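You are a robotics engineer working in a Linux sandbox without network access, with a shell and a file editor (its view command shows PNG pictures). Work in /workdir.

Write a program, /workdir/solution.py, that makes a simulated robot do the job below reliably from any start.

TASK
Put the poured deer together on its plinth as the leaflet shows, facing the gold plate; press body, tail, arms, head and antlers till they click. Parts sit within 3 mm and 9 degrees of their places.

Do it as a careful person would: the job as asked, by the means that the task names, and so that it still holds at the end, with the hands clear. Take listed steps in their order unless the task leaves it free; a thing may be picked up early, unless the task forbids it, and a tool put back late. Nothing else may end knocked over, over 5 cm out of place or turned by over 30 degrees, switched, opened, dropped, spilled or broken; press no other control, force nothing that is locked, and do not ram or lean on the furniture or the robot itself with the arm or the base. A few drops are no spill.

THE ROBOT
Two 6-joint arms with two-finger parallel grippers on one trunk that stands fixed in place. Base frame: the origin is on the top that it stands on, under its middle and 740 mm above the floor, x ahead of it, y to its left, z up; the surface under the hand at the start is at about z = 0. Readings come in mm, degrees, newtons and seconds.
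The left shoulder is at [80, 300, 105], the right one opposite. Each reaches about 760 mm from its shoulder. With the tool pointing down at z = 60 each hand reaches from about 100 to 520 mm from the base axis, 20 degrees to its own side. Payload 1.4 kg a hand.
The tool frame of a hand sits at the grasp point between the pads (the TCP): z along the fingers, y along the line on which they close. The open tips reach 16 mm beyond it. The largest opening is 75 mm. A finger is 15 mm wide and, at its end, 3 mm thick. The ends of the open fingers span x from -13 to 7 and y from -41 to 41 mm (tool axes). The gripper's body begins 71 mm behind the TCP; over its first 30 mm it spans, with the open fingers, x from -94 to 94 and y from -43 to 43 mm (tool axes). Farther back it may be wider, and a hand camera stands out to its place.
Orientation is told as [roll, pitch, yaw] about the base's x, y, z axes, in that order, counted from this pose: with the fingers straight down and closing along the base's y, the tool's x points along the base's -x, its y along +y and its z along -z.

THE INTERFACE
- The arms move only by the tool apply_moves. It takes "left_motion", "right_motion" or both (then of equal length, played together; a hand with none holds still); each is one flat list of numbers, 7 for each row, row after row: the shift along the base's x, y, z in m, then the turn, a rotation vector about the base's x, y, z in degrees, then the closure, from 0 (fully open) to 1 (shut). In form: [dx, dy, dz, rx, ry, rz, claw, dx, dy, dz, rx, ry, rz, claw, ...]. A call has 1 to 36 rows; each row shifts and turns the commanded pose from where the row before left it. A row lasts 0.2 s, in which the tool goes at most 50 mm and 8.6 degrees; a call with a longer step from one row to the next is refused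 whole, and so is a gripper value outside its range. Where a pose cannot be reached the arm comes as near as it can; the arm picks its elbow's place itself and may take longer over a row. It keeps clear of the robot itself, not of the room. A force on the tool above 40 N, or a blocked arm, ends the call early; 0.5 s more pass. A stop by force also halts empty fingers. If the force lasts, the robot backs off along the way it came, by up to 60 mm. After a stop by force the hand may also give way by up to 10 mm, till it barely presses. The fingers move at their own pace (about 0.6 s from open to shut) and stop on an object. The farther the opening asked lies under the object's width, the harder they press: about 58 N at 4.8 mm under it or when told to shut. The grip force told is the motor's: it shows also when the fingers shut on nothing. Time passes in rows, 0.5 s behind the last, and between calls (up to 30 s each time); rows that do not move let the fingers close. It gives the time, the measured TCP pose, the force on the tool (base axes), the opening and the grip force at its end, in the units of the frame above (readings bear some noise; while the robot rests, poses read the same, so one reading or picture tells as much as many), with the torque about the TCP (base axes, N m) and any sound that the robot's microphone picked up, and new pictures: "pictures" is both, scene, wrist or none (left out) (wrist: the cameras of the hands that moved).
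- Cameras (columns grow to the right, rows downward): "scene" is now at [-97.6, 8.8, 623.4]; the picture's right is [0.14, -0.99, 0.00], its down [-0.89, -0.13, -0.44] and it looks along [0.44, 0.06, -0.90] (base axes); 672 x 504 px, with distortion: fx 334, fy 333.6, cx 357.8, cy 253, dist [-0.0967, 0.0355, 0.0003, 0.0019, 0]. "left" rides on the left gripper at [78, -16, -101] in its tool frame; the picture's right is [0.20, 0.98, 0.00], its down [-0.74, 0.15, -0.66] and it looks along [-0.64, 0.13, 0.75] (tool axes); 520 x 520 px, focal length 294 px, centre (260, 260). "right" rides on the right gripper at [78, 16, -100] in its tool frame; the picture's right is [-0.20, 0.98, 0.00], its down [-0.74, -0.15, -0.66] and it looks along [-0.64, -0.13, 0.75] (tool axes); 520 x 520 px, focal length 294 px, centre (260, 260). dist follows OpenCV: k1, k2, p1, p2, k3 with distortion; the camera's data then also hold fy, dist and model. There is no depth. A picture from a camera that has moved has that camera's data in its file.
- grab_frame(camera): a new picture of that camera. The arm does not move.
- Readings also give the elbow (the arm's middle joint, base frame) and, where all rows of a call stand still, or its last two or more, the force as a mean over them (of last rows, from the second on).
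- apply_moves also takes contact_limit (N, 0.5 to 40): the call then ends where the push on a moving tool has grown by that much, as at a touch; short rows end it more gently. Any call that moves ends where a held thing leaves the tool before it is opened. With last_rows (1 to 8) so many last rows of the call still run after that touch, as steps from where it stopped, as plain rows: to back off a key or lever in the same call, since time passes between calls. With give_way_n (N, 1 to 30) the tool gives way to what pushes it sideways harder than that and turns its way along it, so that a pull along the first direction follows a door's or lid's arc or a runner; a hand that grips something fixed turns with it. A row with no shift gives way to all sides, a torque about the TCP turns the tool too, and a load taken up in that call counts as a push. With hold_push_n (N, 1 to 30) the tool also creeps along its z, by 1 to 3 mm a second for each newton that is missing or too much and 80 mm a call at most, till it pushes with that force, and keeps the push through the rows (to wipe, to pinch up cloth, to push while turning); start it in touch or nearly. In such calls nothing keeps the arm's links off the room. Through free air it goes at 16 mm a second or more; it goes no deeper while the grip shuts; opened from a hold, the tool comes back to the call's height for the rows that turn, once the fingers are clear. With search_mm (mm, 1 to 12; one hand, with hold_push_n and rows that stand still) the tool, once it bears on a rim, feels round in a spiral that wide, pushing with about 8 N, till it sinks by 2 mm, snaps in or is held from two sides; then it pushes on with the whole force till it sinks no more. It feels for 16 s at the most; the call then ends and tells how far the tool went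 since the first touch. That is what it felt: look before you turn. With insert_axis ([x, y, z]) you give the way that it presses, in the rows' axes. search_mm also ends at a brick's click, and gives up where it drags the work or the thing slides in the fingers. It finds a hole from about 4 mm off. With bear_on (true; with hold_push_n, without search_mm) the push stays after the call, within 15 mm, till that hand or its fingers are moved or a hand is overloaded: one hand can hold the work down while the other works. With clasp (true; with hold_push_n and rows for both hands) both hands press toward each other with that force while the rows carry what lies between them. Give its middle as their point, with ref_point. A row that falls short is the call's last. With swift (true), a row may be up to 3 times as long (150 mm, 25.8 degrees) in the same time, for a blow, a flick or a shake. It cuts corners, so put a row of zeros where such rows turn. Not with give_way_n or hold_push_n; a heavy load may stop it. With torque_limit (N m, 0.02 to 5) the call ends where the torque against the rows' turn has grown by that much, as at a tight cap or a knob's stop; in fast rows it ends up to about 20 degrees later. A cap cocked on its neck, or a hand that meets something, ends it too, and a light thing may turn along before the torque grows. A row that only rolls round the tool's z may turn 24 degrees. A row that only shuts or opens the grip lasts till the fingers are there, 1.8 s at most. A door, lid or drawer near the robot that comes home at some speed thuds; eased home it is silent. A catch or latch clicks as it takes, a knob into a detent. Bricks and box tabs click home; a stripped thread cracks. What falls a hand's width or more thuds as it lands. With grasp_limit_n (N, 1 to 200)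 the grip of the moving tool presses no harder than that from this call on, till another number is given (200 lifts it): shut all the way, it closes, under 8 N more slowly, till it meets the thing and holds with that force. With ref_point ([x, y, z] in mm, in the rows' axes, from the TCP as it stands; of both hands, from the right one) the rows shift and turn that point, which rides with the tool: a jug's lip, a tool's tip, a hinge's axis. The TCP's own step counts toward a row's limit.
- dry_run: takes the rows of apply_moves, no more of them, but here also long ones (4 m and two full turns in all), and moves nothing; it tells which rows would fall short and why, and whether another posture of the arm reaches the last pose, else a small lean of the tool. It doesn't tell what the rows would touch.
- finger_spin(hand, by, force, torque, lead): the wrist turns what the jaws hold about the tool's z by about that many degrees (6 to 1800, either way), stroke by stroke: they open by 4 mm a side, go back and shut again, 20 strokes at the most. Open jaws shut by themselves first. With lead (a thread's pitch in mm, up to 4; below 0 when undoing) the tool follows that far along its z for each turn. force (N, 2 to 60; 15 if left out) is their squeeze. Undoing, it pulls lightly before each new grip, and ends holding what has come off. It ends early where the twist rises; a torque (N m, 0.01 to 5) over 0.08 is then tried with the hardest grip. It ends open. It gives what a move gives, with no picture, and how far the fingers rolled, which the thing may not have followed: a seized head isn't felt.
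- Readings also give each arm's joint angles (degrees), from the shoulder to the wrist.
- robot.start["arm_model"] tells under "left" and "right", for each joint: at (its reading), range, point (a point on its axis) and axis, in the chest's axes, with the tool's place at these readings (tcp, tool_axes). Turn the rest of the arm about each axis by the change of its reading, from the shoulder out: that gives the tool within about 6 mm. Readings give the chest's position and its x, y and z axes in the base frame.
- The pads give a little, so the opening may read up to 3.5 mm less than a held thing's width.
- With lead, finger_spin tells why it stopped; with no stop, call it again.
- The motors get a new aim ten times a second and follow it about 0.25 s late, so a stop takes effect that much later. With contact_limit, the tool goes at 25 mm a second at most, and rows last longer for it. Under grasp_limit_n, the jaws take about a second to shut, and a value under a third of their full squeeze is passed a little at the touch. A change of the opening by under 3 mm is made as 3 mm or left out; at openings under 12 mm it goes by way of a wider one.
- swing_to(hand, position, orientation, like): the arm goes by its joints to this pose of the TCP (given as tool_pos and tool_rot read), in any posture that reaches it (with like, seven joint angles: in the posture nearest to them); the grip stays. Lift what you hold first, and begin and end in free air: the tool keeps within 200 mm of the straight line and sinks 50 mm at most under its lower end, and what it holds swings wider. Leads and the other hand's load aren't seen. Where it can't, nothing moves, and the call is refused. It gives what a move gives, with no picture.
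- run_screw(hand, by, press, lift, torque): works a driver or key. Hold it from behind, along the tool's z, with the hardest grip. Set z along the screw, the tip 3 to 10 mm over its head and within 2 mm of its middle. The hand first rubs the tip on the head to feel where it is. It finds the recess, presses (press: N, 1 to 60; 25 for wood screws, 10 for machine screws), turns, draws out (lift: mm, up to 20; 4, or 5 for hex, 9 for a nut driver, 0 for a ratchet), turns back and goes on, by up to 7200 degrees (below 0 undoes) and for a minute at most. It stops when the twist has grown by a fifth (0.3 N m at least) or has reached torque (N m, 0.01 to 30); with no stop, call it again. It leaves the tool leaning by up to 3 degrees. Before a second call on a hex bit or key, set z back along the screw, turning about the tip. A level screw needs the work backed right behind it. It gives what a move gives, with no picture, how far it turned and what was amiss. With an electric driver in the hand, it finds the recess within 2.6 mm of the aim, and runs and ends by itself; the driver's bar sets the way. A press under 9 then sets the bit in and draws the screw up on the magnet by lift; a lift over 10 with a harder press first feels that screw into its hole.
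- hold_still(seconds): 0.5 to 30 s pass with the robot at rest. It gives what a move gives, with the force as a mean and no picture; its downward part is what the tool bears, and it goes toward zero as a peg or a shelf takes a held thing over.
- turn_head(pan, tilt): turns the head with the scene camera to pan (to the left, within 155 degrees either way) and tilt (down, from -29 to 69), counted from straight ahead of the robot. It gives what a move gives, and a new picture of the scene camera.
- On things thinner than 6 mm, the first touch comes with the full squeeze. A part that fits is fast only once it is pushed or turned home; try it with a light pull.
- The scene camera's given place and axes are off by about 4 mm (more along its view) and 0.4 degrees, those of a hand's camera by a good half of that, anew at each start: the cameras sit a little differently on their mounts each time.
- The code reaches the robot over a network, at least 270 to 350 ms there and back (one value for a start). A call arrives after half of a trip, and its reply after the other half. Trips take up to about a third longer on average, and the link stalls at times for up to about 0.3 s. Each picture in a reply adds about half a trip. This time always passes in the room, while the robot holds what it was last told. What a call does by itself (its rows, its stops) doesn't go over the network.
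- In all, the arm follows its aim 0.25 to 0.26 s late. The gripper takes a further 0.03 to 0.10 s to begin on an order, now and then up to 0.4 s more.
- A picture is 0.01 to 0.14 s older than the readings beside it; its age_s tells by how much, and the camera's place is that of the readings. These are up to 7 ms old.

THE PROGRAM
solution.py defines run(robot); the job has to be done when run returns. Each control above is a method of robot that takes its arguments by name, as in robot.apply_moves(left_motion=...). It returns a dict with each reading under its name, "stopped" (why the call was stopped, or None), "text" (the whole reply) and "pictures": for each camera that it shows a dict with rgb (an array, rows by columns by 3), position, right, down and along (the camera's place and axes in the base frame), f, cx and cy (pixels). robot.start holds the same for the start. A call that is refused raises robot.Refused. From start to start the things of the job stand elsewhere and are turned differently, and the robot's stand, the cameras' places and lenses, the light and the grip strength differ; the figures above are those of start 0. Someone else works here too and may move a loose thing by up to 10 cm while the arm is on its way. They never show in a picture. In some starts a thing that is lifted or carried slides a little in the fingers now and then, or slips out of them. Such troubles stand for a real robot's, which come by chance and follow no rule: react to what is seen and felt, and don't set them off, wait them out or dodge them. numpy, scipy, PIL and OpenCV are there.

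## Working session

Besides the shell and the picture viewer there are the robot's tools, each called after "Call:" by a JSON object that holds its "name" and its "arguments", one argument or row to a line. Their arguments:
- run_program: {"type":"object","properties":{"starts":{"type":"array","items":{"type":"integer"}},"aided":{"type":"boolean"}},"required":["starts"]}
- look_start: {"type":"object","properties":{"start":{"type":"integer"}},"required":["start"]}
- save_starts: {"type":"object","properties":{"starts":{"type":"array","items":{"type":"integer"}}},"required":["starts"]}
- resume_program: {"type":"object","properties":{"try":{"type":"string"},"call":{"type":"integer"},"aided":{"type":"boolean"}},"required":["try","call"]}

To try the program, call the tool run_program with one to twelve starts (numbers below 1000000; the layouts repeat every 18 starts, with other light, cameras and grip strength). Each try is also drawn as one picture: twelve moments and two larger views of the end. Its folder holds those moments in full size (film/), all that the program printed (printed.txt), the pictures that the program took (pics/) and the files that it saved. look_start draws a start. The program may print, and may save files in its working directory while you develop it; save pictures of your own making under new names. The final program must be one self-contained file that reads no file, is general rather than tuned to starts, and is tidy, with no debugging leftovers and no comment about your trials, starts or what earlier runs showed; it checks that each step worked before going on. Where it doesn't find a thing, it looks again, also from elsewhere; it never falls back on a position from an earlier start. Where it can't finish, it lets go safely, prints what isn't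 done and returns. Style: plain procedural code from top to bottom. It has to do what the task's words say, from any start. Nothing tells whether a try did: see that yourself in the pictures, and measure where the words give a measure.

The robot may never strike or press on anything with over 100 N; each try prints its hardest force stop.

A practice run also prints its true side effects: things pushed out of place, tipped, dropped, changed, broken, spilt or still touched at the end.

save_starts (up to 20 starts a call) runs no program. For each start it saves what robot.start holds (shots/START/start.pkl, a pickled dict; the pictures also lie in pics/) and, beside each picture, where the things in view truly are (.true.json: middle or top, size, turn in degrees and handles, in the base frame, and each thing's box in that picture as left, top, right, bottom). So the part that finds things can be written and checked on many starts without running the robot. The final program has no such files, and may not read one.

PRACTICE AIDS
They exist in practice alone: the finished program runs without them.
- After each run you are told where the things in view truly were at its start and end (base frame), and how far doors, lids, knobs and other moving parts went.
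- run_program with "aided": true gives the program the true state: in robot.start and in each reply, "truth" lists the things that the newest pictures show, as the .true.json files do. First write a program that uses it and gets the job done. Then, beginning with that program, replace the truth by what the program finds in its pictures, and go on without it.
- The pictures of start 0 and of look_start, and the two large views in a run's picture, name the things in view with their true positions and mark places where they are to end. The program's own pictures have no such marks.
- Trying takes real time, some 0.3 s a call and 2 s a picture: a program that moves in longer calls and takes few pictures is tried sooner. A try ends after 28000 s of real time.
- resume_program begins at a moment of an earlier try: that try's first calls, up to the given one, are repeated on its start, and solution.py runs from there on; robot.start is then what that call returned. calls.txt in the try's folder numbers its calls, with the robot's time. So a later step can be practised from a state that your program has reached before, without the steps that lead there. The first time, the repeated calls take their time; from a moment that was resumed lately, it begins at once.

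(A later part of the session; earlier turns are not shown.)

```bash
cd /workdir; cat src/50_room.py src/52_finding.py src/55_grasps.py
```

```text
# ---------------------------------------------------------------- keeping clear

BOOTH = (790, 670)


def distance_field(shape):
    """A grid of distances from a shape, below zero inside it."""
    step = max(2.0, np.ptp(shape["corners"], axis=0).max() / 70)
    low, high = shape["corners"].min(0) - 14, shape["corners"].max(0) + 14 + step
    grid = np.stack(np.meshgrid(*[np.arange(a, b, step) for a, b in zip(low, high)], indexing="ij"), -1).astype(np.float32)
    values = np.full(grid.shape[:3], np.inf, np.float32)
    for piece in shape["pieces"]:
        if piece["planes"] is not None:
            planes = piece["planes"].astype(np.float32)
            for layer, points in zip(values, grid):
                np.minimum(layer, (points @ planes[:, :3].T + planes[:, 3]).max(-1), out=layer)
    return {"low": low, "high": grid[-1, -1, -1], "step": step, "values": values}


FIELDS = {name: distance_field(shape) for name, shape in {**SHAPES, "finger": FINGERS[1], "wrist": WRIST}.items()}


def distance_to(name, local):
    """How far points [n, 3] in a shape's own frame are from it."""
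    field = FIELDS[name]
    inside = np.clip(local, field["low"], field["high"])
    near = map_coordinates(field["values"], ((inside - field["low"]) / field["step"]).T, order=1, mode="nearest")
    return np.where(near > 0, np.hypot(near, np.linalg.norm(local - inside, axis=1)), near)


def carried(T, balls):
    """Balls [m, 4] or [n, m, 4] as the poses T[n] place them."""
    centres = balls[..., :3] @ T[:, :3, :3].transpose(0, 2, 1) + T[:, None, :3, 3]
    return np.concatenate([centres, np.broadcast_to(balls[..., 3:], centres.shape[:2] + (1,))], -1)


def link_balls(hand, q):
    shoulder, elbow, forearm_end, wrist = np.moveaxis(arm_points(hand, q)[0], 1, 0)
    knuckle = elbow + 60 * (about(2, -SIDE[hand] * q[:, 0]) @ about(1, q[:, 1] + q[:, 2] - 90))[..., 2]
    chain = [(shoulder + (elbow - shoulder) * t, 46) for t in (0.3, 0.55, 0.8)] + [(elbow, 55), (knuckle, 55)]
    chain += [(knuckle + (forearm_end - knuckle) * t, 46) for t in (0.25, 0.5, 0.75, 1)]
    return np.stack([np.c_[centre, np.full(len(q), radius)] for centre, radius in chain], 1)


def arm_balls(hand, q, width):
    """Balls [n, m, 4] that fill an arm at the joint angles q[n], with one opening or one for each."""
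    shut = hand_balls(hand, 0)
    balls = shut + np.reshape(width, (-1, 1, 1)) * (hand_balls(hand, 1) - shut)
    balls = np.concatenate([carried(tool_at(hand, q), balls), link_balls(hand, q)], 1)
    return carried(base_error(hand, arm_error(hand))[None], balls.reshape(-1, 4)).reshape(balls.shape)


def gaps_to_things(balls, poses, far=25.0):
    """For each set of balls, the least gap to the table and to the things at poses; far at most."""
    centres, radii = balls[..., :3].reshape(-1, 3), balls[..., 3].ravel()
    gaps = np.minimum(centres[:, 2] - radii, far)
    for name, pose in poses.items():
        corners = apply(pose, SHAPES[name]["corners"])
        low, high = corners.min(0) - far, corners.max(0) + far
        near = np.flatnonzero(centres[:, 2] - radii < high[2])
        near = near[((centres[near] + radii[near, None] > low) & (centres[near] - radii[near, None] < high)).all(1)]
        if len(near):
            gaps[near] = np.minimum(gaps[near], distance_to(name, apply(inverse(pose), centres[near])) - radii[near])
    return gaps.reshape(balls.shape[:2]).min(1)


def gaps_to_fixtures(hand, balls):
    """The least gap to the booth's walls, the head's pole and the feet of the arms, less a safe margin."""
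    x, y, z, radius = np.moveaxis(balls, -1, 0)
    gaps = np.minimum(np.minimum(BOOTH[0] - x, BOOTH[1] - np.abs(y)), np.hypot(x, y) - np.where(z < 110, 65, 50))
    for foot in HANDS:
        off = np.hypot(np.hypot(x - arm_base(foot)[0], y - arm_base(foot)[1]), np.maximum(z - 105, 0)) - 55
        gaps = np.minimum(gaps, np.where((foot == hand) & (radius > 45), np.inf, off))
    return (gaps - radius).min(1)


def gaps_to_hand(balls, width):
    """For each set of balls, given in a tool's frame, the least gap to that hand."""
    x, y, z, radius = np.moveaxis(balls, -1, 0)
    beside = np.stack([x, np.abs(y) - np.reshape(width, (-1, 1)) / 2, z], -1)
    gaps = np.minimum(distance_to("finger", beside.reshape(-1, 3)), distance_to("wrist", balls[..., :3].reshape(-1, 3)) - 6)
    return (gaps.reshape(x.shape) - radius).min(1)


def gaps_to_arm(balls, hand, q, width):
    """For each set of balls, the least gap to an arm at the joint angles q[n] or q[1]."""
    T = base_error(hand, arm_error(hand)) @ tool_at(hand, q)
    gaps = gaps_to_hand(carried(np.linalg.inv(T), balls), width)
    for link in np.moveaxis(link_balls(hand, q), 1, 0):
        off = np.linalg.norm(balls[..., :3] - link[:, None, :3], axis=-1) - balls[..., 3] - link[:, 3:]
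        gaps = np.minimum(gaps, off.min(1) - 12)
    return gaps


def padded(balls):
    """The balls with a margin that grows with their size."""
    return np.concatenate([balls[..., :3], balls[..., 3:] + 0.25 * np.minimum(balls[..., 3:], 20)], -1)


def joints_now(hand):
    return joints_at(hand, pose_of(hand))


def balls_now(hand):
    return arm_balls(hand, joints_now(hand)[None], hands[hand]["width"])[0]


def held_by(hand):
    return next((name for name in things if things[name]["on"] == hand), None)


def free_gaps(hand, q, width):
    """At each of the joint angles q[n], the least gap between the arm with its load and all else, as things stand."""
    balls, load = padded(arm_balls(hand, q, width)), held_by(hand)
    if load:
        points = apply(things[load]["pose"], skin(load)[::max(len(skin(load)) // 150, 1)])
        T = base_error(hand, arm_error(hand)) @ tool_at(hand, q)
        balls = np.concatenate([balls, carried(T, np.c_[points, np.full(len(points), 0.5)])], 1)
    return np.minimum.reduce([gaps_to_things(balls, poses_without(load)), gaps_to_fixtures(hand, balls),
                              gaps_to_arm(balls, other(hand), joints_now(other(hand))[None], hands[other(hand)]["width"])])
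# ---------------------------------------------------------------- finding things


def paint(image, view, points, value, origin=(0, 0)):
    """Fill the outline of points that are given in the camera's frame."""
    if points[:, 2].min() > 10:
        hull = cv2.convexHull((project(view, points) - origin).astype(np.float32))
        outward = hull - hull.mean(0)
        hull -= 0.5 * outward / np.maximum(np.linalg.norm(outward, axis=-1, keepdims=True), 1)
        cv2.fillConvexPoly(image, np.round(hull * 8).astype(np.int32), value, shift=3)


def open_pixels(view, name):
    """1 where neither the robot nor another known thing is in the picture, else 0."""
    back, taken = inverse(view["pose"]), np.zeros(view["rgb"].shape[:2], np.uint8)
    for other_name, pose in poses_without(name).items():
        if other_name != "rack" or kind_of(name) not in PEGGED or not view.get("on rack"):
            corners = apply(back @ pose, SHAPES[other_name]["corners"])
            for piece in SHAPES[other_name]["pieces"]:
                paint(taken, view, corners[piece["index"]], 1)
    for hand in HANDS:
        for shape, _, T in fingers_of(hand):
            corners = apply(back @ pose_of(hand) @ T, shape["corners"])
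            for piece in shape["pieces"]:
                paint(taken, view, corners[piece["index"]], 1)
        for *centre, radius in np.vstack([balls_now(hand)[2 * len(FINGER_BALLS):], (*arm_base(hand), 50)]):
            centre = apply(back, centre)
            if centre[2] > 1.5 * radius and np.hypot(*centre[:2]) < 1.6 * centre[2]:
                size = radius * view["focal"][0] / centre[2]
                cv2.circle(taken, tuple(np.round(project(view, centre)).astype(int).tolist()), int(size), 1, -1)
    return 1.0 - cv2.dilate(taken, np.ones((3, 3), np.uint8)).astype(np.float32)


def evidence_for(view, name):
    """For each colour of a thing, how far each pixel speaks for it (up to 0.5) or against it."""
    free = open_pixels(view, name)
    colours = dict.fromkeys(piece["colour"] for piece in SHAPES[name]["pieces"] if piece["colour"] != "steel")
    likes = {colour: likeness(view["rgb"], colour or colour_of(name)) for colour in colours}
    if "white" in likes:
        grey = view["rgb"].max(2)
        around = cv2.medianBlur(np.clip(grey * 128, 0, 255).astype(np.uint8), 51) / 128
        likes["white"] = np.clip(likes["white"] * 3, 0, 1) * np.clip((grey / (around + 0.02) - 1) / 0.2, 0, 1)
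    return {colour: (free * (like - 0.5) * (1 if colour else -1)).astype(np.float32) for colour, like in likes.items()}


def colour_fit(view, evidence, name, pose, radius):
    """How well a thing at pose explains the picture's colours when shifted by up to radius pixels: gain, area, shift."""
    shape, T = SHAPES[name], inverse(view["pose"]) @ pose
    corners = apply(T, shape["corners"])
    pixels = project(view, corners)
    low, high = np.floor(pixels.min(0)).astype(int), np.ceil(pixels.max(0)).astype(int) + 1
    size = np.array(view["rgb"].shape[1::-1])
    if corners[:, 2].min() < 20 or (high < 0).any() or (low > size).any() or (high - low).max() > 700:
        return -np.inf, 1, np.zeros(2)
    colours, eye = list(evidence), inverse(T)[:3, 3]
    labels = np.zeros((high - low)[::-1], np.uint8)
    main = [piece for piece in shape["pieces"] if piece["colour"] == colours[0]]
    under, over = [], []
    for piece in shape["pieces"]:
        if piece["colour"] in colours[1:]:
            nearest = shape["corners"][piece["index"][np.argmin(corners[piece["index"], 2])]][None]
            enter, leave = ray_span(main[0]["planes"], eye, nearest)
            (under if enter[0] < min(leave[0], 1 - 2 / np.linalg.norm(eye)) else over).append(piece)
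    for piece in under + main + over:
        paint(labels, view, corners[piece["index"]], colours.index(piece["colour"]) + 1, low)
    gain = 0
    for number, colour in enumerate(colours):
        window = cv2.warpAffine(evidence[colour], np.c_[np.eye(2), radius - low], tuple((high - low + 2 * radius).tolist()))
        gain = gain + cv2.matchTemplate(window, (labels == number + 1).astype(np.float32), cv2.TM_CCORR)
    _, best, _, at = cv2.minMaxLoc(gain)
    return best, max((labels > 0).sum(), 1), np.array(at) - radius


def shifted_to(view, name, pose, pixel):
    """The pose slid along the table until the thing's middle shows at the pixel."""
    middle = middle_of(name, pose)
    return frame(pixel_at_height(view, pixel, middle[2]) - middle) @ pose


def fit_on_table(view, evidence, name, poses, radius):
    """The best of the poses, each slid to where it fits best: gain, area and pose."""
    fits = [(*colour_fit(view, evidence, name, pose, radius), pose) for pose in poses]
    gain, area, shift, pose = max(fits, key=lambda fit: fit[0])
    pixel = project(view, apply(inverse(view["pose"]), middle_of(name, pose)))
    return gain, area, shifted_to(view, name, pose, pixel + shift)


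def turned(name, pose, angle):
    middle = middle_of(name, pose)
    return frame(middle) @ standing(0, 0, 0, angle) @ frame(-middle) @ pose


def sightings(view, name, fallen=False):
    """Poses on the table that would explain a patch of the thing's colour, with their merit (0 to 1), best first."""
    evidence, found = evidence_for(view, name), []
    main = evidence[colour_of(name)]
    patches = cv2.morphologyEx((main > 0.05).astype(np.uint8), cv2.MORPH_CLOSE, np.ones((3, 3), np.uint8))
    count, labels, stats, centres = cv2.connectedComponentsWithStats(patches)
    rests = [rest_pose(name, up) for up in RESTS.get(kind_of(name), [UP])]
    for patch in np.argsort(-stats[1:, cv2.CC_STAT_AREA])[:12] + 1:
        first = shifted_to(view, name, rests[0], centres[patch])
        x, y, _ = middle_of(name, first)
        area = colour_fit(view, evidence, name, first, 0)[1]
        on_table = 20 < x < BOOTH[0] and abs(y) < BOOTH[1] and min(np.hypot(x, y), np.hypot(x - 60, abs(y) - 300)) > 70
        if not on_table or not 0.25 < stats[patch, cv2.CC_STAT_AREA] / area < 4:
            continue
        radius, fits = int(0.25 * np.sqrt(area)) + 2, []
        for rest in rests:
            pose = shifted_to(view, name, rest, centres[patch])
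            for angles, within in ((range(0, 360, 60), 2 * radius), (range(0, 360, 15), radius), ((0, -4, 4, -8, 8), 3)):
                round_about = kind_of(name) == "leg" and abs(rest[2, 2]) > 0.9
                poses = [pose] if round_about else [turned(name, pose, angle) for angle in angles]
                gain, area, pose = fit_on_table(view, evidence, name, poses, within)
            unusual = rest[2, 2] < 0.99 and kind_of(name) not in PEGGED
            fits.append((gain * (1 - unusual * (0.02 if fallen else 0.25)), area, pose))
        gain, area, pose = max(fits, key=lambda fit: fit[0])
        found.append((2 * gain / max(area, (area + stats[patch, cv2.CC_STAT_AREA]) / 2), pose))
    return sorted(found, key=lambda sighting: -sighting[0])


def sighting_on_rack(view, name):
    """The post and turn in the rack that best explain the part's colour, with their merit."""
    view = {**view, "on rack": True}
    evidence, rack = evidence_for(view, name), pose_of("rack")
    fits = [(*colour_fit(view, evidence, name, rack @ pose, 2)[:2], pose) for pose in post_poses(name)]
    gain, area, pose = max(fits, key=lambda fit: fit[0])
    return 2 * gain / area, pose


def sighting_of_leaflet(view):
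    """The pose at which the rim of the leaflet lies best on edges of the picture, and its merit."""
    grey = np.log(cv2.GaussianBlur(view["rgb"].mean(2), (0, 0), 1.0))
    slopes = np.dstack(np.gradient(grey)[::-1]) * open_pixels(view, "leaflet")[..., None]
    corners = SHAPES["leaflet"]["corners"][[0, 4, 5, 1]]
    rim = np.vstack([np.linspace(a, b, 14)[1:-1] for a, b in zip(corners, np.roll(corners, -1, 0))])
    best, steps = np.array([600.0, 0, -90]), (np.arange(-200, 201, 6), np.arange(-480, 481, 6), np.arange(-36, 37, 2))
    for blur in (1.5, 0.5):
        strength = cv2.GaussianBlur(np.clip(np.abs(slopes) / 0.025, 0, 1).astype(np.float32), (0, 0), blur)
        spots, fits = np.array(list(product(best[0] + steps[0], best[1] + steps[1], [0]))), []
        for yaw in best[2] + steps[2]:
            points = apply(inverse(view["pose"]), spots[:, None] + rim @ about(2, yaw).T)
            met = cv2.remap(strength, project(view, points).astype(np.float32), None, cv2.INTER_LINEAR).reshape(len(spots), 4, -1, 2)
            merit = (met[:, ::2, :, 1].mean((1, 2)) + met[:, 1::2, :, 0].mean((1, 2))) / 2
            fits.append((merit.max(), np.r_[spots[merit.argmax(), :2], yaw]))
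        merit, best = max(fits, key=lambda fit: fit[0])
        steps = (np.arange(-8, 9, 2), np.arange(-8, 9, 2), np.arange(-2, 2.1, 0.5))
    return merit, standing(*best[:2], 0, best[2])
# ---------------------------------------------------------------- grasps

# Where a part may be pinched: the point, the lines along which the fingers may close
# (azimuth and elevation in the part's frame), and what speaks against that pinch.
ALL_ROUND = [(azimuth, 0) for azimuth in range(0, 180, 15)]
ACROSS_X, ACROSS_Y = [(0, 0)], [(90, 0)]
PINCHES = {
    "leg": [((0, 0, 20), ALL_ROUND, 0)],
    "body": [((0, 0, 55), ALL_ROUND, 0), ((0, 0, 30), ACROSS_Y, 0.5)],
    "tail": [((0, 3.8, 11), ALL_ROUND, 0), ((0, 3.8, 11), [(0, 20), (0, -20)], 0.5)],
    "arm": [((6.3, 0, 5.5), ACROSS_Y, 0), ((20.6, 0, -12.5), ACROSS_Y, 1), ((21.8, 0, -17), [(0, 14.8), (30, 13), (-30, 13)], 1)],
    "collar": [((0, 0, 7), ALL_ROUND, 0)],
    "head": [((0, 0, 18), [(90, 0), (90, 12), (90, -12)], 0), ((0, 0, 18), ACROSS_X, 1)],
    "antler": [((3, 0, 17), ACROSS_Y, 0), ((0, 0, 6), ALL_ROUND, 0.5), ((6, 0, 31), ACROSS_Y, 1)],
}
PAD_SPOTS = ((-1, 0, 12), (-2, 0, 6))


@cache
def skin(name, spacing=1.3):
    """Points spread over the surface of a thing."""
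    shape, chance, points = SHAPES[name], np.random.default_rng(0), []
    for piece in shape["pieces"]:
        if piece["planes"] is not None:
            corners = shape["corners"][piece["index"]]
            faces = corners[ConvexHull(corners).simplices]
            area = np.linalg.norm(np.cross(faces[:, 1] - faces[:, 0], faces[:, 2] - faces[:, 0]), axis=1) / 2
            chosen = chance.choice(len(faces), int(area.sum() / spacing ** 2), p=area / area.sum())
            points += [corners, np.einsum("nk,nkd->nd", chance.dirichlet((1, 1, 1), len(chosen)), faces[chosen])]
    return np.vstack(points)


def pinch(points):
    """Where the two pads meet a part's skin (tool's frame), and how steeply it slopes there."""
    x, y, z = points.T
    front, back, inner = (np.interp(-z, -FINGER_CUTS[:, 0], column) for column in FINGER_CUTS.T[1:4])
    inside = np.minimum(np.minimum(FINGER_CUTS[0, 0] - z, front - x), (x - back) * 0.75)
    if (inside > 1.2).sum() < 10 or z.min() < -48:
        return None
    touches, slope = [], 0
    for side in BOTH:
        out = side * y - inner
        touches.append(points[(inside > 0) & (out > out[inside > 0].max() - 0.15)].mean(0))
        slope = max(slope, (out[inside > -1.2].max() - out[inside > 1.2].max()) / 2.4)
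    return touches, slope


@cache
def grasps_of(name):
    """Poses of the tool in a part's frame, with the part's width there and a cost."""
    points, found = skin(name), []
    for point, lines, dislike in PINCHES[kind_of(name)]:
        for (azimuth, elevation), tilt, flip, spot in product(lines, range(-180, 180, 15), (0, 180), PAD_SPOTS):
            R = about(2, azimuth - 90) @ about(0, elevation) @ about(1, tilt) @ FINGERS_DOWN @ about(2, flip)
            G = frame(point - R @ spot, R)
            met = pinch(apply(inverse(G), points))
            if met is None:
                continue
            (a, b), slope = met
            askew = np.hypot(*(b - a)[::2]) / (b - a)[1]
            if slope < 0.4 and askew < 0.4 and (b - a)[1] < 66 and np.hypot(*((a + b) / 2 - spot)[::2]) < 12:
                found.append((G @ frame((0, (a + b)[1] / 2, 0)), (b - a)[1], dislike + 4 * slope + 4 * askew))
    return tuple(np.array(column) for column in zip(*found))
```

```bash
cd /workdir; cat src/60_plans.py src/70_moves.py
```

```text
# ---------------------------------------------------------------- choosing how to bring a part

BACK_OFF, FINGER_GAP, LIFT = 28, 3.5, 15
TOLLS = {None: 5.0, "rack": 8.0, "hand": 6.0}


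def room_at(hand, q):
    return joint_room(q - arm_error(hand)[ZEROS])


def tightness(room, gap):
    """The cost of working with so many degrees to the joints' stops and so many mm to other things."""
    return np.where((room > 3) & (gap > 0.5), np.maximum(12 - room, 0) ** 2 / 40 + np.maximum(4 - gap, 0) ** 2 / 5, np.inf)


def stance_costs(hand, name, poses, grasps, widths, lift, wanted=True):
    """What it costs to take or leave a part at each of the poses with each wanted grasp; inf where that can't be done."""
    costs = np.full((len(poses), len(grasps)), np.inf)
    T = np.array(poses)[:, None] @ grasps[None]
    k, g = np.nonzero((T[..., 2, 2] < 0.1) & wanted)
    T = T[k, g]
    q = np.stack([joints_at(hand, S) for S in (T, raised(T, lift), backed(T, BACK_OFF / 2), backed(T, BACK_OFF))], 1)
    room, gap, around = room_at(hand, q).min(1), np.full(len(T), 25.0), poses_without(name)
    for station in range(4):
        left = np.flatnonzero(np.isfinite(tightness(room, gap)))
        for some in (left[i:i + 2000] for i in range(0, len(left), 2000)):
            balls = padded(arm_balls(hand, q[some, station], widths[g[some]] + 2 * FINGER_GAP * (station != 1)))
            gap[some] = np.minimum.reduce([gap[some], gaps_to_things(balls, around, 8), gaps_to_fixtures(hand, balls)])
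    costs[k, g] = tightness(room, gap) + (np.degrees(np.arccos(np.clip(-T[:, 2, 2], -1, 1))) / 45) ** 2
    return costs


def final_poses(name):
    """The poses on its host in which a part may be let go, and what speaks against each."""
    pose = PLACES[name][1]
    if kind_of(name) == "leg":
        return [pose @ standing(0, 0, 0, yaw) for yaw in range(0, 360, 15)], np.zeros(24)
    return [pose, raised(pose, 3)], np.array([0, 2.5])


def free_spots(name):
    """Clear spots on the table: one between the arms and one before each."""
    grid = np.array(list(product(range(150, 440, 15), range(-390, 400, 15), [20])), float)
    gaps = np.min([distance_to(thing, apply(inverse(pose), grid)) for thing, pose in poses_without(name).items()], axis=0)
    gaps = np.minimum(gaps, np.hypot(grid[:, 0] - 60, np.abs(grid[:, 1]) - 300) - 70)
    needed = np.abs(SHAPES[name]["corners"][:, :2]).max() + 15
    spots = [np.argmax(np.minimum(gaps, needed + 50) - 0.25 * np.linalg.norm(grid[:, :2] - wish, axis=1))
             for wish in ((240, 0), (300, 200), (300, -200))]
    return [grid[i, :2] for i in dict.fromkeys(spots) if gaps[i] > needed]


def waiting_poses(name):
    """Where a part can be put down for a new grasp: pairs of a carrier and a pose on it."""
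    if kind_of(name) not in PEGGED:
        return [(None, standing(*spot, 0, yaw)) for spot in free_spots(name) for yaw in range(0, 360, 20)]
    taken = [things[part]["pose"][0, 3] for part in things if things[part]["on"] == "rack" and part != name]
    return [("rack", pose) for pose in post_poses(name) if all(abs(pose[0, 3] - x) > 20 for x in taken)]


def passing_costs(giver, grasps, widths, giving, taking):
    """What it costs to pass a part from each of the grasps giving to each of the grasps taking, as far as the hands go."""
    costs = np.full((len(giving), len(taking)), np.inf)
    between = np.linalg.inv(grasps[giving])[:, None] @ grasps[taking][None]
    a, b = np.nonzero(between[..., 2, 2] < 0.5)
    shut = padded(hand_balls(other(giver), 0))
    spread = hand_balls(other(giver), 1) - hand_balls(other(giver), 0)
    gap = np.full(len(a), 25.0)
    for giver_back, taker_back in ((0, 0), (0, 14), (14, 0)):
        left = np.flatnonzero(gap > 1.5)
        for some in (left[i:i + 2000] for i in range(0, len(left), 2000)):
            T = raised(backed(between[a[some], b[some]], taker_back), giver_back)
            balls = shut + (widths[taking[b[some]], None, None] + 2 * FINGER_GAP * (giver_back == 0)) * spread
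            gap[some] = np.minimum(gap[some], gaps_to_hand(carried(T, balls), widths[giving[a[some]]] + 2 * FINGER_GAP * (giver_back > 0)))
    costs[a, b] = tightness(90, gap - 1)
    return costs


@cache
def meeting_candidates():
    chance, T = np.random.default_rng(0), np.tile(np.eye(4), (20000, 1, 1))
    T[:, :3, :3] = Rotation.random(len(T), random_state=chance).as_matrix()
    T[:, :3, 3] = chance.uniform((170, -200, 70), (480, 200, 300), (len(T), 3))
    return T


def meeting_pose(name, giver, holds, widths):
    """A pose of the part at which both hands can work freely; holds and widths are the giver's, then the taker's."""
    poses, room = meeting_candidates(), np.full(len(meeting_candidates()), 25.0)
    pair = list(zip((giver, other(giver)), holds, widths))
    for (hand, grasp, _), back in product(pair, (0, 45)):
        room = np.minimum(room, room_at(hand, joints_at(hand, backed(poses @ grasp, back))))
        poses, room = poses[room > 6], room[room > 6]
    poses, room = poses[:600], room[:600]
    if not len(poses):
        return None
    gap, around = np.full(len(poses), 30.0), poses_without(name)
    for (hand, grasp, width), (partner, its_grasp, its_width) in (pair, pair[::-1]):
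        for back in (0, 45):
            balls = padded(arm_balls(hand, joints_at(hand, backed(poses @ grasp, back)), width + 2 * FINGER_GAP))
            apart = gaps_to_arm(balls[:, -12:], partner, joints_at(partner, poses @ its_grasp), its_width)
            gap = np.minimum.reduce([gap, gaps_to_things(balls, around, 30), gaps_to_fixtures(hand, balls), apart + 10])
    over = np.min([np.linalg.norm(poses[:, :2, 3] - pose[:2, 3], axis=1) for pose in around.values()], axis=0)
    costs = np.where(gap > 12, -room / 8 - gap / 12 + poses[:, 2, 3] / 120 - np.minimum(over, 90) / 90, np.inf)
    return poses[costs.argmin()] if np.isfinite(costs.min()) else None


def cheapest(costs, count):
    order = np.argsort(costs)[:count]
    return order[np.isfinite(costs[order])]


def plan_carry(name, shunned):
    """The cheapest way to bring a part to its place. Gives its first carry: hand, grasp, and where the part goes next."""
    grasps, widths, dislike = grasps_of(name)
    holder, host = things[name]["on"], PLACES[name][0]
    if holder in HANDS:
        grasps = np.concatenate([grasps, [inverse(things[name]["pose"])]])
        widths, dislike = np.r_[widths, things[name]["width"]], np.r_[dislike, np.inf]
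        start = {hand: np.r_[np.full(len(dislike) - 1, np.inf), 0 if hand == holder else np.inf] for hand in HANDS}
    else:
        start = {hand: stance_costs(hand, name, [pose_of(name)], grasps, widths, LIFT)[0] + dislike for hand in HANDS}
    for hand, grasp in shunned:
        alike = np.abs(grasps - grasp)[:, :3, :3].max((1, 2)) < 0.3
        start[hand] = start[hand] + 3 * alike

    # For each hand and grasp: what the rest of the way costs, and what comes next on it.
    to_go = {hand: np.full(len(grasps), np.inf) for hand in HANDS}
    onward = {hand: [None] * len(grasps) for hand in HANDS}

    def offer(hand, numbers, costs, moves):
        if costs.size:
            for number, cost, move in zip(numbers, costs.min(1), costs.argmin(1)):
                if cost < to_go[hand][number]:
                    to_go[hand][number], onward[hand][number] = cost, moves[move]

    def best_cost():
        return min((start[hand] + to_go[hand]).min() for hand in HANDS)

    every = np.arange(len(grasps))
    finals, early = final_poses(name)
    for hand in HANDS:
        costs = stance_costs(hand, name, [pose_of(host) @ pose for pose in finals], grasps, widths, MOUTH[kind_of(name)] + 6)
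        offer(hand, every, costs.T + early, [{"to": host, "pose": pose} for pose in finals])
    stops, stance = waiting_poses(name), {}
    for depth in range(3):
        if best_cost() < min(TOLLS.values()) * (depth + 1) + 1.5:
            break
        ahead = {hand: to_go[hand] + dislike for hand in HANDS}
        for hand in HANDS:
            if depth < 2:
                wanted = np.isfinite(start[hand]) | np.isfinite(ahead[hand]) | (depth > 0)
                stance[hand] = stance_costs(hand, name, [pose_of(on) @ pose for on, pose in stops], grasps, widths, LIFT, wanted)
        after = np.min([(stance[hand] + ahead[hand]).min(1) for hand in HANDS], axis=0) + [TOLLS[on] for on, _ in stops]
        for hand in HANDS:
            offer(hand, every, stance[hand].T + after, [{"to": on, "pose": pose} for on, pose in stops])
            giving, taking = cheapest(start[hand], 80), cheapest(ahead[other(hand)], 40 if depth == 0 else 400)
            if depth == 0 and kind_of(name) in PEGGED:
                giving = np.union1d(giving, cheapest(dislike, 1200))
            costs = passing_costs(hand, grasps, widths, giving, taking) + ahead[other(hand)][taking] + TOLLS["hand"]
            offer(hand, giving, costs, [{"to": other(hand), "hold": grasps[g], "span": widths[g]} for g in taking])

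    for _ in range(30):
        if not np.isfinite(best_cost()):
            break
        hand = min(HANDS, key=lambda hand: (start[hand] + to_go[hand]).min())
        number = np.argmin(start[hand] + to_go[hand])
        plan = {"hand": hand, "grasp": grasps[number], "width": widths[number], "cost": best_cost(), **onward[hand][number]}
        if plan["to"] in HANDS:
            plan["pose"] = meeting_pose(name, hand, (plan["grasp"], plan["hold"]), (plan["width"], plan["span"]))
        if plan["pose"] is not None:
            return plan
        start[hand][number] = np.inf
    return None
# ---------------------------------------------------------------- moving

ROW_MM, ROW_DEGREES, MOST_ROWS, OPENING = 36, 7, 36, 75
PARKED = np.array([-55.0, -25, 100, 60, 90, 0])
REST = np.zeros(6)


class Trouble(Exception):
    """A step did not work as it should."""


def row(hand, step):
    return [float(x) for x in (*np.divide(step[:3], 1000), *step[3:], hands[hand]["closure"])]


def motion(hand, steps):
    return {hand + "_motion": [x for step in steps for x in row(hand, step)]}


def noted(reply):
    for hand in HANDS:
        hands[hand]["read"], hands[hand]["width"] = read_pose(reply, hand), reply[hand + "_grip_width"]
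    return reply


def drive(robot, hand, steps, **options):
    """Play rows that each shift and turn the hand by one of the steps."""
    return noted(robot.apply_moves(**motion(hand, steps), **options))


def steps_along(hand, q):
    """The steps from the hand's present pose through the true joint angles q[n]."""
    poses = [hands[hand]["read"]] + [reading_at(hand, angles) for angles in q]
    return [difference(b, a) for a, b in zip(poses, poses[1:])]


def follow(robot, hand, q):
    """Move through the joint angles q[n] in free air."""
    for first in range(0, len(q), MOST_ROWS):
        reply = drive(robot, hand, steps_along(hand, q[first:first + MOST_ROWS]))
        if reply["stopped"] or "out of reach" in reply["text"]:
            raise Trouble(f"the {hand} arm stopped on its way: {reply['stopped'] or 'out of reach'}")


def joint_line(hand, a, b, mm, degrees):
    """Joint angles from after a up to b, in even steps no longer than so many mm and degrees at the tool."""
    T = tool_at(hand, np.linspace(a, b, 9))
    shift = np.linalg.norm(np.diff(T[:, :3, 3], axis=0), axis=1).max()
    swing = Rotation.from_matrix(T[1:, :3, :3] @ T[:-1, :3, :3].transpose(0, 2, 1)).magnitude().max()
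    return np.linspace(a, b, int(8 * max(shift / mm, np.degrees(swing) / degrees)) + 2)[1:]


def straight_line(hand, T, mm):
    """Joint angles that take the tool straight to T in steps no longer than mm."""
    start = pose_of(hand)
    way = difference(T, start)
    count = int(max(np.linalg.norm(way[:3]) / mm, np.linalg.norm(way[3:]) / min(mm / 2, ROW_DEGREES))) + 1
    q = joints_at(hand, np.array([nudged(start, way * i / count) for i in range(1, count + 1)]))
    if room_at(hand, q[-1]) < 0:
        raise Trouble(f"the {hand} arm does not reach that far")
    return q


def glide(robot, hand, T, mm=10):
    follow(robot, hand, straight_line(hand, T, mm))


def settle(robot, hand, T, within=0.35):
    """Bring the tool to T in spite of the joints' friction."""
    for gain in (1, 1, 0.8, 0.8, 0.6, 0.6):
        miss = difference(T, pose_of(hand))
        if np.linalg.norm(miss * (1, 1, 0.5, 0.5, 0.5, 0.3)) < within:
            break
        glide(robot, hand, nudged(pose_of(hand), gain * miss), 5)


def set_opening(robot, hand, width):
    closure = float(np.clip(1 - width / OPENING, 0, 1))
    if closure != hands[hand]["closure"]:
        hands[hand]["closure"] = closure
        return drive(robot, hand, [REST])


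def route(hand, goal):
    """The corners of a clear way in joint space from where the arm is to goal, or None."""
    start, width = joints_now(hand), hands[hand]["width"]
    nodes = [start, goal]
    for q in (start, goal):
        T = base_error(hand, arm_error(hand)) @ tool_at(hand, q)
        nodes += [joints_at(hand, raised(backed(T, back), up)) for back, up in ((0, 25), (0, 60), (0, 120), (25, 0), (60, 0), (50, 60))]
        nodes += [q + (0, -lift, bend, 0, 0, 0) for lift, bend in ((8, 0), (20, 0), (20, 15), (40, 25))]
    spare = np.random.default_rng(0).uniform((-60, -40, 60, -10, 60, -60), (70, 20, 130, 75, 120, 60), (40, 6))
    nodes = np.vstack([nodes, PARKED, spare])
    gaps = free_gaps(hand, nodes, width)
    usable = (room_at(hand, nodes) > 2) & (gaps > np.minimum(gaps[:2].min() + 2, 12))
    usable[:2] = True
    nodes, gaps = nodes[usable], gaps[usable]
    lengths = np.linalg.norm((nodes[:, None] - nodes[None]) * (1, 1, 1, 0.6, 0.6, 0.3), axis=-1) + 8
    clear = set()
    for _ in range(150):
        before = dijkstra(lengths, indices=0, return_predecessors=True)[1]
        if before[1] < 0:
            break
        way = [1]
        while way[0]:
            way.insert(0, before[way[0]])
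        for a, b in zip(way, way[1:]):
            if (a, b) not in clear:
                q = joint_line(hand, nodes[a], nodes[b], 7, 2.5)
                gone = np.arange(1, len(q) + 1)
                needed = np.minimum(np.minimum(gaps[a] + gone, gaps[b] + gone[::-1] - 1) - 1.5, 12)
                if (free_gaps(hand, q, width) < needed).any():
                    lengths[a, b] = lengths[b, a] = np.inf
                    break
                clear.add((a, b))
        else:
            return nodes[way]
    return None


def travel(robot, hand, goal):
    """Take the arm to the joint angles goal on a way that is clear of everything."""
    if np.abs(goal - joints_now(hand)).max() < 1:
        return
    corners = route(hand, goal)
    if corners is None:
        raise Trouble(f"no clear way for the {hand} arm")
    rows = []
    for a, b in zip(corners, corners[1:]):
        q = np.vstack([a, joint_line(hand, a, b, ROW_MM, ROW_DEGREES)])
        rows += [0.7 * q[0] + 0.3 * q[1], *(q[:-1] + q[1:])[1:] / 2, 0.2 * q[-2] + 0.8 * q[-1], q[-1]]
    follow(robot, hand, rows)


def open_in_the_clear(robot, hand, width):
    """Change the opening where the fingers can't catch anything by it."""
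    widths = np.linspace(hands[hand]["width"], width, 6)
    spots = [joints_now(hand) - (0, lift, 0, 0, 0, 0) for lift in (0, 8, 16, 30)]
    clear = (q for q in spots if room_at(hand, q) > 0 and free_gaps(hand, np.tile(q, (6, 1)), widths).min() > 8)
    travel(robot, hand, next(clear, PARKED))
    set_opening(robot, hand, width)


def park(robot, hand):
    if np.abs(PARKED - joints_now(hand)).max() > 10:
        travel(robot, hand, PARKED)
```

```bash
cd /workdir; cat src/75_looking.py src/80_handling.py dev/debug.py dev/e7.py dev/logs.py dev/show.py
```

```text
# ---------------------------------------------------------------- looking

ON_TABLE = ("rack", "plinth", "body", "head", "first leg", "second leg", "collar", "orange arm", "green arm")
IN_RACK = ("gold antler", "blue antler", "tail")
SEEN_WELL, LEAST_MERIT = 0.6, 0.33


@cache
def view_candidates(aside):
    """Turns of a camera, each with a downward ray that passes above the fingers in its picture, and a distance factor."""
    chance, count = np.random.default_rng(0), 60000
    R = Rotation.random(count, random_state=chance).as_matrix()
    spots = np.c_[chance.uniform((-0.55, -0.3), (0.55, 0), (count, 2)) * aside + (0, -0.33), np.ones(count)]
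    rays = np.einsum("nij,nj->ni", R, spots / np.linalg.norm(spots, axis=1, keepdims=True))
    down = rays[:, 2] < -0.2
    return R[down], rays[down], chance.uniform(1, 1.8, down.sum())


def viewing_joints(hand, point, distance, dislike, subjects=(), partner_at=()):
    """Joint angles at which a hand's camera has a free view of the point, from a direction that is little disliked."""
    R, rays, far = view_candidates(len(partner_at) > 0)
    cameras = np.tile(np.eye(4), (len(rays), 1, 1))
    cameras[:, :3, :3], cameras[:, :3, 3] = R, point - rays * distance * far[:, None]
    q = joints_at(hand, cameras @ inverse(hands[hand]["mount"]))
    room, partner = room_at(hand, q), other(hand)
    costs = dislike(rays) + 2.5 * far + np.abs(q - joints_now(hand)).max(1) / 200 - np.minimum(room, 20) / 40
    order = cheapest(np.where(room > 6, costs, np.inf), 2400)
    for some in (order[i:i + 200] for i in range(0, len(order), 200)):
        some = some[free_gaps(hand, q[some], hands[hand]["width"]) > 14]
        if not len(some):
            continue
        balls = padded(arm_balls(hand, q[some], hands[hand]["width"]))
        sight = point - rays[some, None] * np.arange(24, 130, 5)[:, None]
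        sight = np.concatenate([sight, np.full(sight.shape[:2] + (1,), 3.0)], -1)
        gaps = gaps_to_things(sight, poses_without(*subjects))
        gaps = np.minimum(gaps, gaps_to_arm(sight, partner, joints_now(partner)[None], hands[partner]["width"]))
        for angles in partner_at:
            for part, margin in ((balls[:, :2 * len(FINGER_BALLS)], 26), (balls[:, 2 * len(FINGER_BALLS):], 34)):
                gaps = np.minimum(gaps, gaps_to_arm(part, partner, angles[None], hands[partner]["width"] + 2 * FINGER_GAP) - margin)
        if (gaps > 0).any():
            return q[some[np.argmax(gaps > 0)]]
    return None


def from_above(elevation):
    return lambda rays: ((np.degrees(np.arcsin(-rays[:, 2])) - elevation) / 20) ** 2


def hand_views(robot, *cameras):
    """Pictures of the hands' cameras, taken at rest."""
    reply = noted(robot.apply_moves(**{hand + "_motion": row(hand, REST) for hand in cameras}, pictures="wrist"))
    return {hand: {**make_view(reply["pictures"][hand]), "pose": pose_of((hand, "camera"))} for hand in cameras}


def scene_view(robot):
    return make_view(robot.grab_frame(camera="scene")["pictures"]["scene"])


def table_doubt(name, pose, spread):
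    upright = pose[2, 2] > 0.99 and kind_of(name) not in PEGGED
    return (spread, spread, 0.05, 0.05, 0.05, 6) if upright else (spread, spread, 1.5, 5, 5, 8)


def find_in(view, name, spread=10):
    """Put a loose thing where the picture's colours best speak for it. Tells whether they do anywhere."""
    options = [(merit, None, pose) for merit, pose in sightings(view, name, things.get(name, {}).get("fallen", False))]
    if name in IN_RACK and "rack" in things:
        merit, pose = sighting_on_rack(view, name)
        options = [option for option in options if things.get(name, {}).get("fallen")] + [(merit + 0.45, "rack", pose)]
    merit, on, pose = max(options, key=lambda option: option[0], default=(0, None, None))
    if merit < LEAST_MERIT:
        return False
    place_thing(name, on, pose, (0.5, 0.5, 0.3, 2.5, 2.5, 3) if on else table_doubt(name, pose, spread))
    return True


def study(views, reach=330):
    """Update the belief from hand pictures. Gives the share of each thing's outline that was found."""
    eyes = [view["pose"][:3, 3] for view in views.values()]
    names = [name for name, pose in poses_without("leaflet").items() if np.linalg.norm(eyes - pose[:3, 3], axis=1).min() < reach]
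    met = take_in(views, names + [hand for hand in views if not held_by(hand)])
    for hand, view in views.items():
        view["pose"] = pose_of((hand, "camera"))
    return {name: share for name, (share, _) in met.items()}


def look(robot, *cameras):
    return study(hand_views(robot, *cameras))


def nearer_hand(point):
    return "left" if point[1] > 0 else "right"


def aim_camera(robot, point, distance, dislike, subjects=(), hand=None):
    """Bring a free hand's camera to bear on the point. Gives that hand."""
    for each in [hand] if hand else (nearer_hand(point), other(nearer_hand(point))):
        if held_by(each):
            continue
        if not held_by(other(each)):
            park(robot, other(each))
        q = viewing_joints(each, point, distance, dislike, subjects)
        if q is not None:
            travel(robot, each, q)
            return each
    raise Trouble("no camera gets a free view")


def inspect(robot, name):
    """Look closely at where a loose thing is believed to be, until two views agree on how it lies. Tells whether they do."""
    rays = []

    def dislike(options):
        return from_above(55)(options) + sum(4 * np.maximum(options @ ray - 0.6, 0) for ray in rays)

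    for _ in range(4):
        before, point = pose_of(name), middle_of(name, pose_of(name))
        hand = aim_camera(robot, point, 220 if name == "rack" else 165, dislike, [name])
        view = hand_views(robot, hand)[hand]
        rays.append(unit(point - view["pose"][:3, 3]))
        if things[name]["on"] == "rack":
            study({hand: view})
        if not find_in(view, name):
            if len(rays) > 1:
                break
        elif study({hand: view}).get(name, 0) > SEEN_WELL and lie_alike(name, before, pose_of(name)):
            return True
    return False


def lie_alike(name, a, b):
    step = difference(a, b)
    if kind_of(name) == "leg":
        step[3:] = angle_between(a[:3, 2], b[:3, 2])
    if name == "rack":
        step[5] = wrapped(2 * step[5]) / 2
    return np.linalg.norm(step[:3]) < 30 and np.linalg.norm(step[3:]) < 25


def seek(robot, name):
    """Find a loose thing: where it was last seen, then with the head's camera, then with the hands' all over the table."""
    if name in IN_RACK and name not in things and "rack" in things:
        place_thing(name, "rack", post_poses(name)[4], np.ones(6))
    if name in things and inspect(robot, name):
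        return
    for hand in HANDS:
        if not held_by(hand):
            park(robot, hand)
    if find_in(scene_view(robot), name) and inspect(robot, name):
        return
    things.pop(name, None)
    for x, y in ((300, 380), (180, 120), (430, 150), (430, -150), (180, -120), (300, -380)):
        hand = aim_camera(robot, np.array([x, y, 0.0]), 300, from_above(65))
        if find_in(hand_views(robot, hand)[hand], name) and inspect(robot, name):
            return
    raise Trouble(f"the {name} is nowhere to be seen")


def survey(robot):
    """Find all the things, first from afar and then from close by."""
    start_belief(robot.start)
    take_in({hand: make_view(robot.start["pictures"][hand]) for hand in HANDS}, HANDS)
    view = make_view(robot.start["pictures"]["scene"])
    for parked in (False, True):
        place_thing("leaflet", None, sighting_of_leaflet(view)[1], np.zeros(6))
        for name in ON_TABLE + IN_RACK:
            find_in(view, name)
        if not parked:
            for hand in HANDS:
                park(robot, hand)
            things.clear()
            view = scene_view(robot)
    for name in sorted(ON_TABLE + IN_RACK, key=lambda name: (name in IN_RACK, name not in things, name in things and pose_of(name)[1, 3])):
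        seek(robot, name)
# ---------------------------------------------------------------- handling parts

GRIP_N = 40
HELD_DOUBT = (1, 0.4, 1, 2, 3, 2)
SEATED_DOUBT = (0.25, 0.25, 0.25, 0.7, 0.7, 1.5)


def expect(seen, *names):
    for name in names:
        if name is not None and name not in seen:
            raise Trouble(f"the {name} is not where it should be")


def reach_for(robot, hand, name, grasp, width, cameras):
    """Bring the open fingers round a part, steering by pictures."""
    open_in_the_clear(robot, hand, width + 2 * FINGER_GAP)
    for back in (BACK_OFF + 45, BACK_OFF):
        q = joints_at(hand, backed(pose_of(name) @ grasp, back))
        if back == BACK_OFF or room_at(hand, q) > 3 and free_gaps(hand, q[None], hands[hand]["width"])[0] > 8:
            travel(robot, hand, q)
            expect(look(robot, *cameras), name)
    settle(robot, hand, backed(pose_of(name) @ grasp, BACK_OFF), 1.2)
    glide(robot, hand, pose_of(name) @ grasp, 7)
    expect(look(robot, *cameras), name)
    settle(robot, hand, pose_of(name) @ grasp, 0.7)


def grip(robot, hand, name, grasp, width):
    """Shut the fingers on a part."""
    pose = inverse(pose_of(hand)) @ pose_of(name)
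    hands[hand]["closure"] = 1.0
    drive(robot, hand, [REST], grasp_limit_n=GRIP_N)
    if not width - 5.5 < hands[hand]["width"] < width + 3:
        raise Trouble(f"the fingers missed the {name}")
    place_thing(name, hand, frame((0, -(pose @ grasp)[1, 3], 0)) @ pose, HELD_DOUBT)
    things[name]["width"] = width


def pick(robot, name, plan):
    hand = plan["hand"]
    park(robot, other(hand))
    reach_for(robot, hand, name, plan["grasp"], plan["width"], [hand])
    grip(robot, hand, name, plan["grasp"], plan["width"])
    glide(robot, hand, raised(pose_of(hand), LIFT + 2), 5)
    look(robot, hand)


def let_go(robot, hand, width):
    """Open the fingers a little and draw them back until they are clear."""
    set_opening(robot, hand, width + 2 * FINGER_GAP)
    backs = np.arange(4, 80, 4)
    q = joints_at(hand, np.array([backed(pose_of(hand), back) for back in backs]))
    gaps = np.where(room_at(hand, q) > 1, free_gaps(hand, q, hands[hand]["width"]), -np.inf)
    possible = np.minimum.accumulate(np.where(backs > BACK_OFF, gaps, np.inf)) > 1
    best = np.argmax(np.where(possible & (backs >= BACK_OFF), np.minimum(gaps, 13), -np.inf))
    glide(robot, hand, backed(pose_of(hand), max(backs[best], BACK_OFF)), 7)


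def hand_over(robot, name, plan):
    giver, taker = plan["hand"], plan["to"]
    park(robot, taker)
    travel(robot, giver, joints_at(giver, plan["pose"] @ plan["grasp"]))
    add_doubt(name, np.multiply(HELD_DOUBT, 0.5))
    reach_for(robot, taker, name, plan["hold"], plan["span"], HANDS)
    grip(robot, taker, name, plan["hold"], plan["span"])
    let_go(robot, giver, plan["width"])
    expect(look(robot, *HANDS), name)


def post_watcher(robot, hand, point, subjects, poses):
    """Bring the other hand's camera to watch the point from the side while the hand works through the poses."""
    own = (poses[0] @ hands[hand]["mount"])[:3, 3]

    def dislike(rays):
        return from_above(22)(rays) + 2 * (rays @ unit(point - own)) ** 2 + 2 * (rays @ poses[0][:3, 1]) ** 2

    q = viewing_joints(other(hand), point, 150, dislike, subjects, [joints_at(hand, T) for T in poses])
    if q is None:
        return [hand]
    travel(robot, other(hand), q)
    return list(HANDS)


def put(robot, name, plan):
    hand, on, pose = plan["hand"], plan["to"], plan["pose"]
    final = on == PLACES[name][0]
    mouth = MOUTH[kind_of(name)] if on else 0

    def goal(height):
        return raised(pose_of(on) @ pose, height) @ inverse(things[name]["pose"])

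    park(robot, other(hand))
    travel(robot, hand, joints_at(hand, goal(mouth + 7)))
    add_doubt(name, np.multiply(HELD_DOUBT, 0.5))
    expect(look(robot, hand), name, on)
    cameras = [hand]
    if on:
        point = (pose_of(on) @ pose)[:3, 3] + (mouth + 3) * UP
        cameras = post_watcher(robot, hand, point, [name, on], [*map(goal, np.linspace(mouth + 7, 0, 3)), backed(goal(0), BACK_OFF)])
    def height():
        return (pose_of(hand) - goal(0))[2, 3]

    level = mouth
    for attempt in range(6):
        for _ in range(3):
            settle(robot, hand, goal(level + 3), 0.6)
            expect(look(robot, *cameras), name)
            if np.linalg.norm(difference(goal(level + 3), pose_of(hand))[:2]) < 1:
                break
        trace("above", hand, goal(0))
        for target in [*np.arange(level - 5, 4, -12), -1]:
            reply = drive(robot, hand, steps_along(hand, straight_line(hand, goal(target), 1.5)), contact_limit=5)
            trace("down", hand, goal(0))
            if reply["stopped"] or height() > target + 3:
                break
        level = height()
        if level < min(mouth - 3, 5) or level < 2:
            break
    else:
        raise Trouble(f"the {name} does not go in")
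    if final and kind_of(name) not in ("leg", "collar"):
        for force in (8, 14, 20, 25, 30):
            reply = drive(robot, hand, [REST] * 5, hold_push_n=force, insert_axis=[0, 0, -1])
            trace(f"pressed {force}", hand, goal(0))
            if "heard" in reply["text"]:
                break
        drive(robot, hand, [REST] * 5, hold_push_n=1, insert_axis=[0, 0, -1])
        trace("rest", hand, goal(0))
    add_doubt(name, HELD_DOUBT)
    if on:
        add_doubt("plinth" if final else on, (1.5, 1.5, 0, 0, 0, 1.5))
    look(robot, *cameras)
    trace("seen", hand, goal(0))
    place_thing(name, on, inverse(pose_of(on)) @ pose_of(name), (1, 1, 1.5, 3, 3, 3))
    let_go(robot, hand, plan["width"])
    if on:
        add_doubt("plinth" if final else on, (1.5, 1.5, 0, 0, 0, 1.5))
    expect(look(robot, *cameras), name)
    say("left", name, difference(things[name]["pose"], pose))
    if final:
        place_thing(name, on, pose if kind_of(name) == "leg" else PLACES[name][1], SEATED_DOUBT)
    elif on is None:
        place_thing(name, on, standing(*pose_of(name)[:2, 3], 0, heading(pose_of(name)[:3, 0])), table_doubt(name, pose, 2))


def bring(robot, name):
    for _ in range(8):
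        plan = plan_carry(name, [])
        if plan is None:
            raise Trouble(f"no way to bring the {name}")
        say("plan", name, plan["hand"], "to", plan["to"], round(plan["cost"], 1))
        if things[name]["on"] not in HANDS:
            pick(robot, name, plan)
        elif plan["to"] in HANDS:
            hand_over(robot, name, plan)
        else:
            put(robot, name, plan)
            if plan["to"] == PLACES[name][0]:
                return
# ---- development hooks
import pickle as _pickle, time as _time, copy as _copy
np.set_printoptions(precision=1, suppress=True, linewidth=200)
DBG={'calls':0,'truth':[], 'log':[], 'reply':None,'t0':_time.time()}
def say(*a): print(f"[{DBG['calls']}]",*a)
class _Spy:
    def __init__(s,robot): s._r=robot; s.start=robot.start; s.Refused=robot.Refused
    def __getattr__(s,k):
        f=getattr(s._r,k)
        def g(**kw):
            r=f(**kw); DBG['calls']+=1; DBG['reply']=r
            DBG.setdefault('moves',[]).append((DBG['calls'],k,kw,{a:b for a,b in r.items() if a not in ('pictures',)}))
            if r.get('truth'): DBG['truth']=r['truth']
            for c,p in (r.get('pictures') or {}).items(): DBG.setdefault('pics',{})[c]=(DBG['calls'],p)
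            extra=[l for l in r['text'].split('\n') if not l.startswith(('truth','The true','picture','left_','right_','time_s','chest','head pan','left joints','right joints')) and l.strip()]
            if k!='grab_frame' and (extra or r.get('stopped')) : say('  ~',' | '.join(extra)[:200])
            return r
        return g
def snapshot(): return _copy.deepcopy((things,hands,belief))
def restore(s):
    for a,b in zip((things,hands,belief),_copy.deepcopy(s)): a.clear(); a.update(b)
_study=study
def short(n): return n if n in HANDS else ''.join(w[:2] for w in n.split()) if ' ' in n else n[:4]
def study(views,*a,**k):
    before=snapshot(); t=_time.process_time(); met=_study(views,*a,**k)
    DBG['log'].append({'call':DBG['calls'],'pics':{h:DBG['pics'][h] for h in views},'before':before,'after':snapshot(),'truth':DBG['truth'],'met':met})
    say('look',''.join(h[0] for h in views),' '.join(f'{short(n)}:{100*s:.0f}' for n,s in met.items()))
    return met
def dump():
    for e in DBG['log']:
        e['pics']={h:(c,{k:(cv2.imencode('.png',v)[1] if k=='rgb' else v) for k,v in p.items()}) for h,(c,p) in e['pics'].items()}
    _pickle.dump(DBG['log'],open('log.pkl','wb'))
    _pickle.dump(DBG['moves'],open('moves.pkl','wb'))
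    say('real time',int(_time.time()-DBG['t0']),'cpu',int(_time.process_time()))
def trace(tag,hand,T):
    r=DBG['reply']; say(tag,difference(pose_of(hand),T),'F',r.get(hand+'_force'),'w',r.get(hand+'_grip_width'))
import sys as _sys
_out=open('out.txt','w')
def say(*a): print(f"[{DBG['calls']}]",*a,file=_out,flush=True)
def run(robot):
    robot=_Spy(robot)
    try:
        survey(robot)
        for name in PLACES: bring(robot,name)
    except Trouble as t: say('TROUBLE',t)
    finally: dump()
exec(open('/workdir/dev/base.py').read())
import copy
def load(run,start=''):
    d=glob.glob(f'/workdir/runs/{int(run):03d}_*{start}')[0]
    L=pickle.load(open(d+'/log.pkl','rb'))
    return L
def restore(s):
    for a,b in zip((things,hands,belief),copy.deepcopy(s)): a.clear(); a.update(b)
def pic(e,h):
    p=dict(e['pics'][h][1]); p['rgb']=cv2.imdecode(p['rgb'],1); return p
def overlay(e,h,which='after',centre=None,half=60,size=520,draw=True):
    restore(e[which]); p=pic(e,h); v=make_view(p)
    im=p['rgb'][:,:,::-1].copy(); x0=y0=0; sc=size/520
    if centre is not None:
        c=apply(inverse(pose_of((h,'camera'))),centre); uv=project(v,c); r=int(min(260,half*v['focal'][0]/c[2]))
        x0,y0=np.clip(np.round(uv).astype(int),-100,620)-r; sc=size/(2*r)
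        im=cv2.copyMakeBorder(im,400,400,400,400,0)[y0+400:y0+400+2*r,x0+400:x0+400+2*r]
    im=cv2.resize(im,(size,size),interpolation=cv2.INTER_CUBIC)
    if draw:
        for n,l in seen_outlines(h,v,[n for n in things if n!='leaflet']+list(HANDS)).items():
            for q in l['pixel']: cv2.circle(im,tuple(np.round((q-[x0,y0]+0.5)*sc-0.5).astype(int).tolist()),1 if sc>1.5 else 0,(0,255,255) if n in e['met'] else (0,0,255),-1)
    im=im[::-1,::-1].copy(); cv2.putText(im,f"{e['call']} {h}",(5,15),0,0.5,(255,255,0),1)
    return im
# usage: show.py run start thing half call[:hand]...
exec(open('/workdir/dev/logs.py').read())
L=load(sys.argv[1],'start'+sys.argv[2]); name=sys.argv[3].replace('_',' '); half=float(sys.argv[4]); ims=[]
for a in sys.argv[5:]:
    raw=a.endswith('r'); before=a.endswith('b'); c=int(a.rstrip('rb')); e=[e for e in L if e['call']==c][-1]
    for h in e['pics']:
        restore(e['after']); centre=None if name=='-' else middle_of(name,pose_of(name))
        ims.append(overlay(e,h,'before' if before else 'after',centre,half,400 if len(sys.argv)>7 else 520,not raw))
tiles(ims,min(len(ims),3 if len(ims)!=4 else 2))
```

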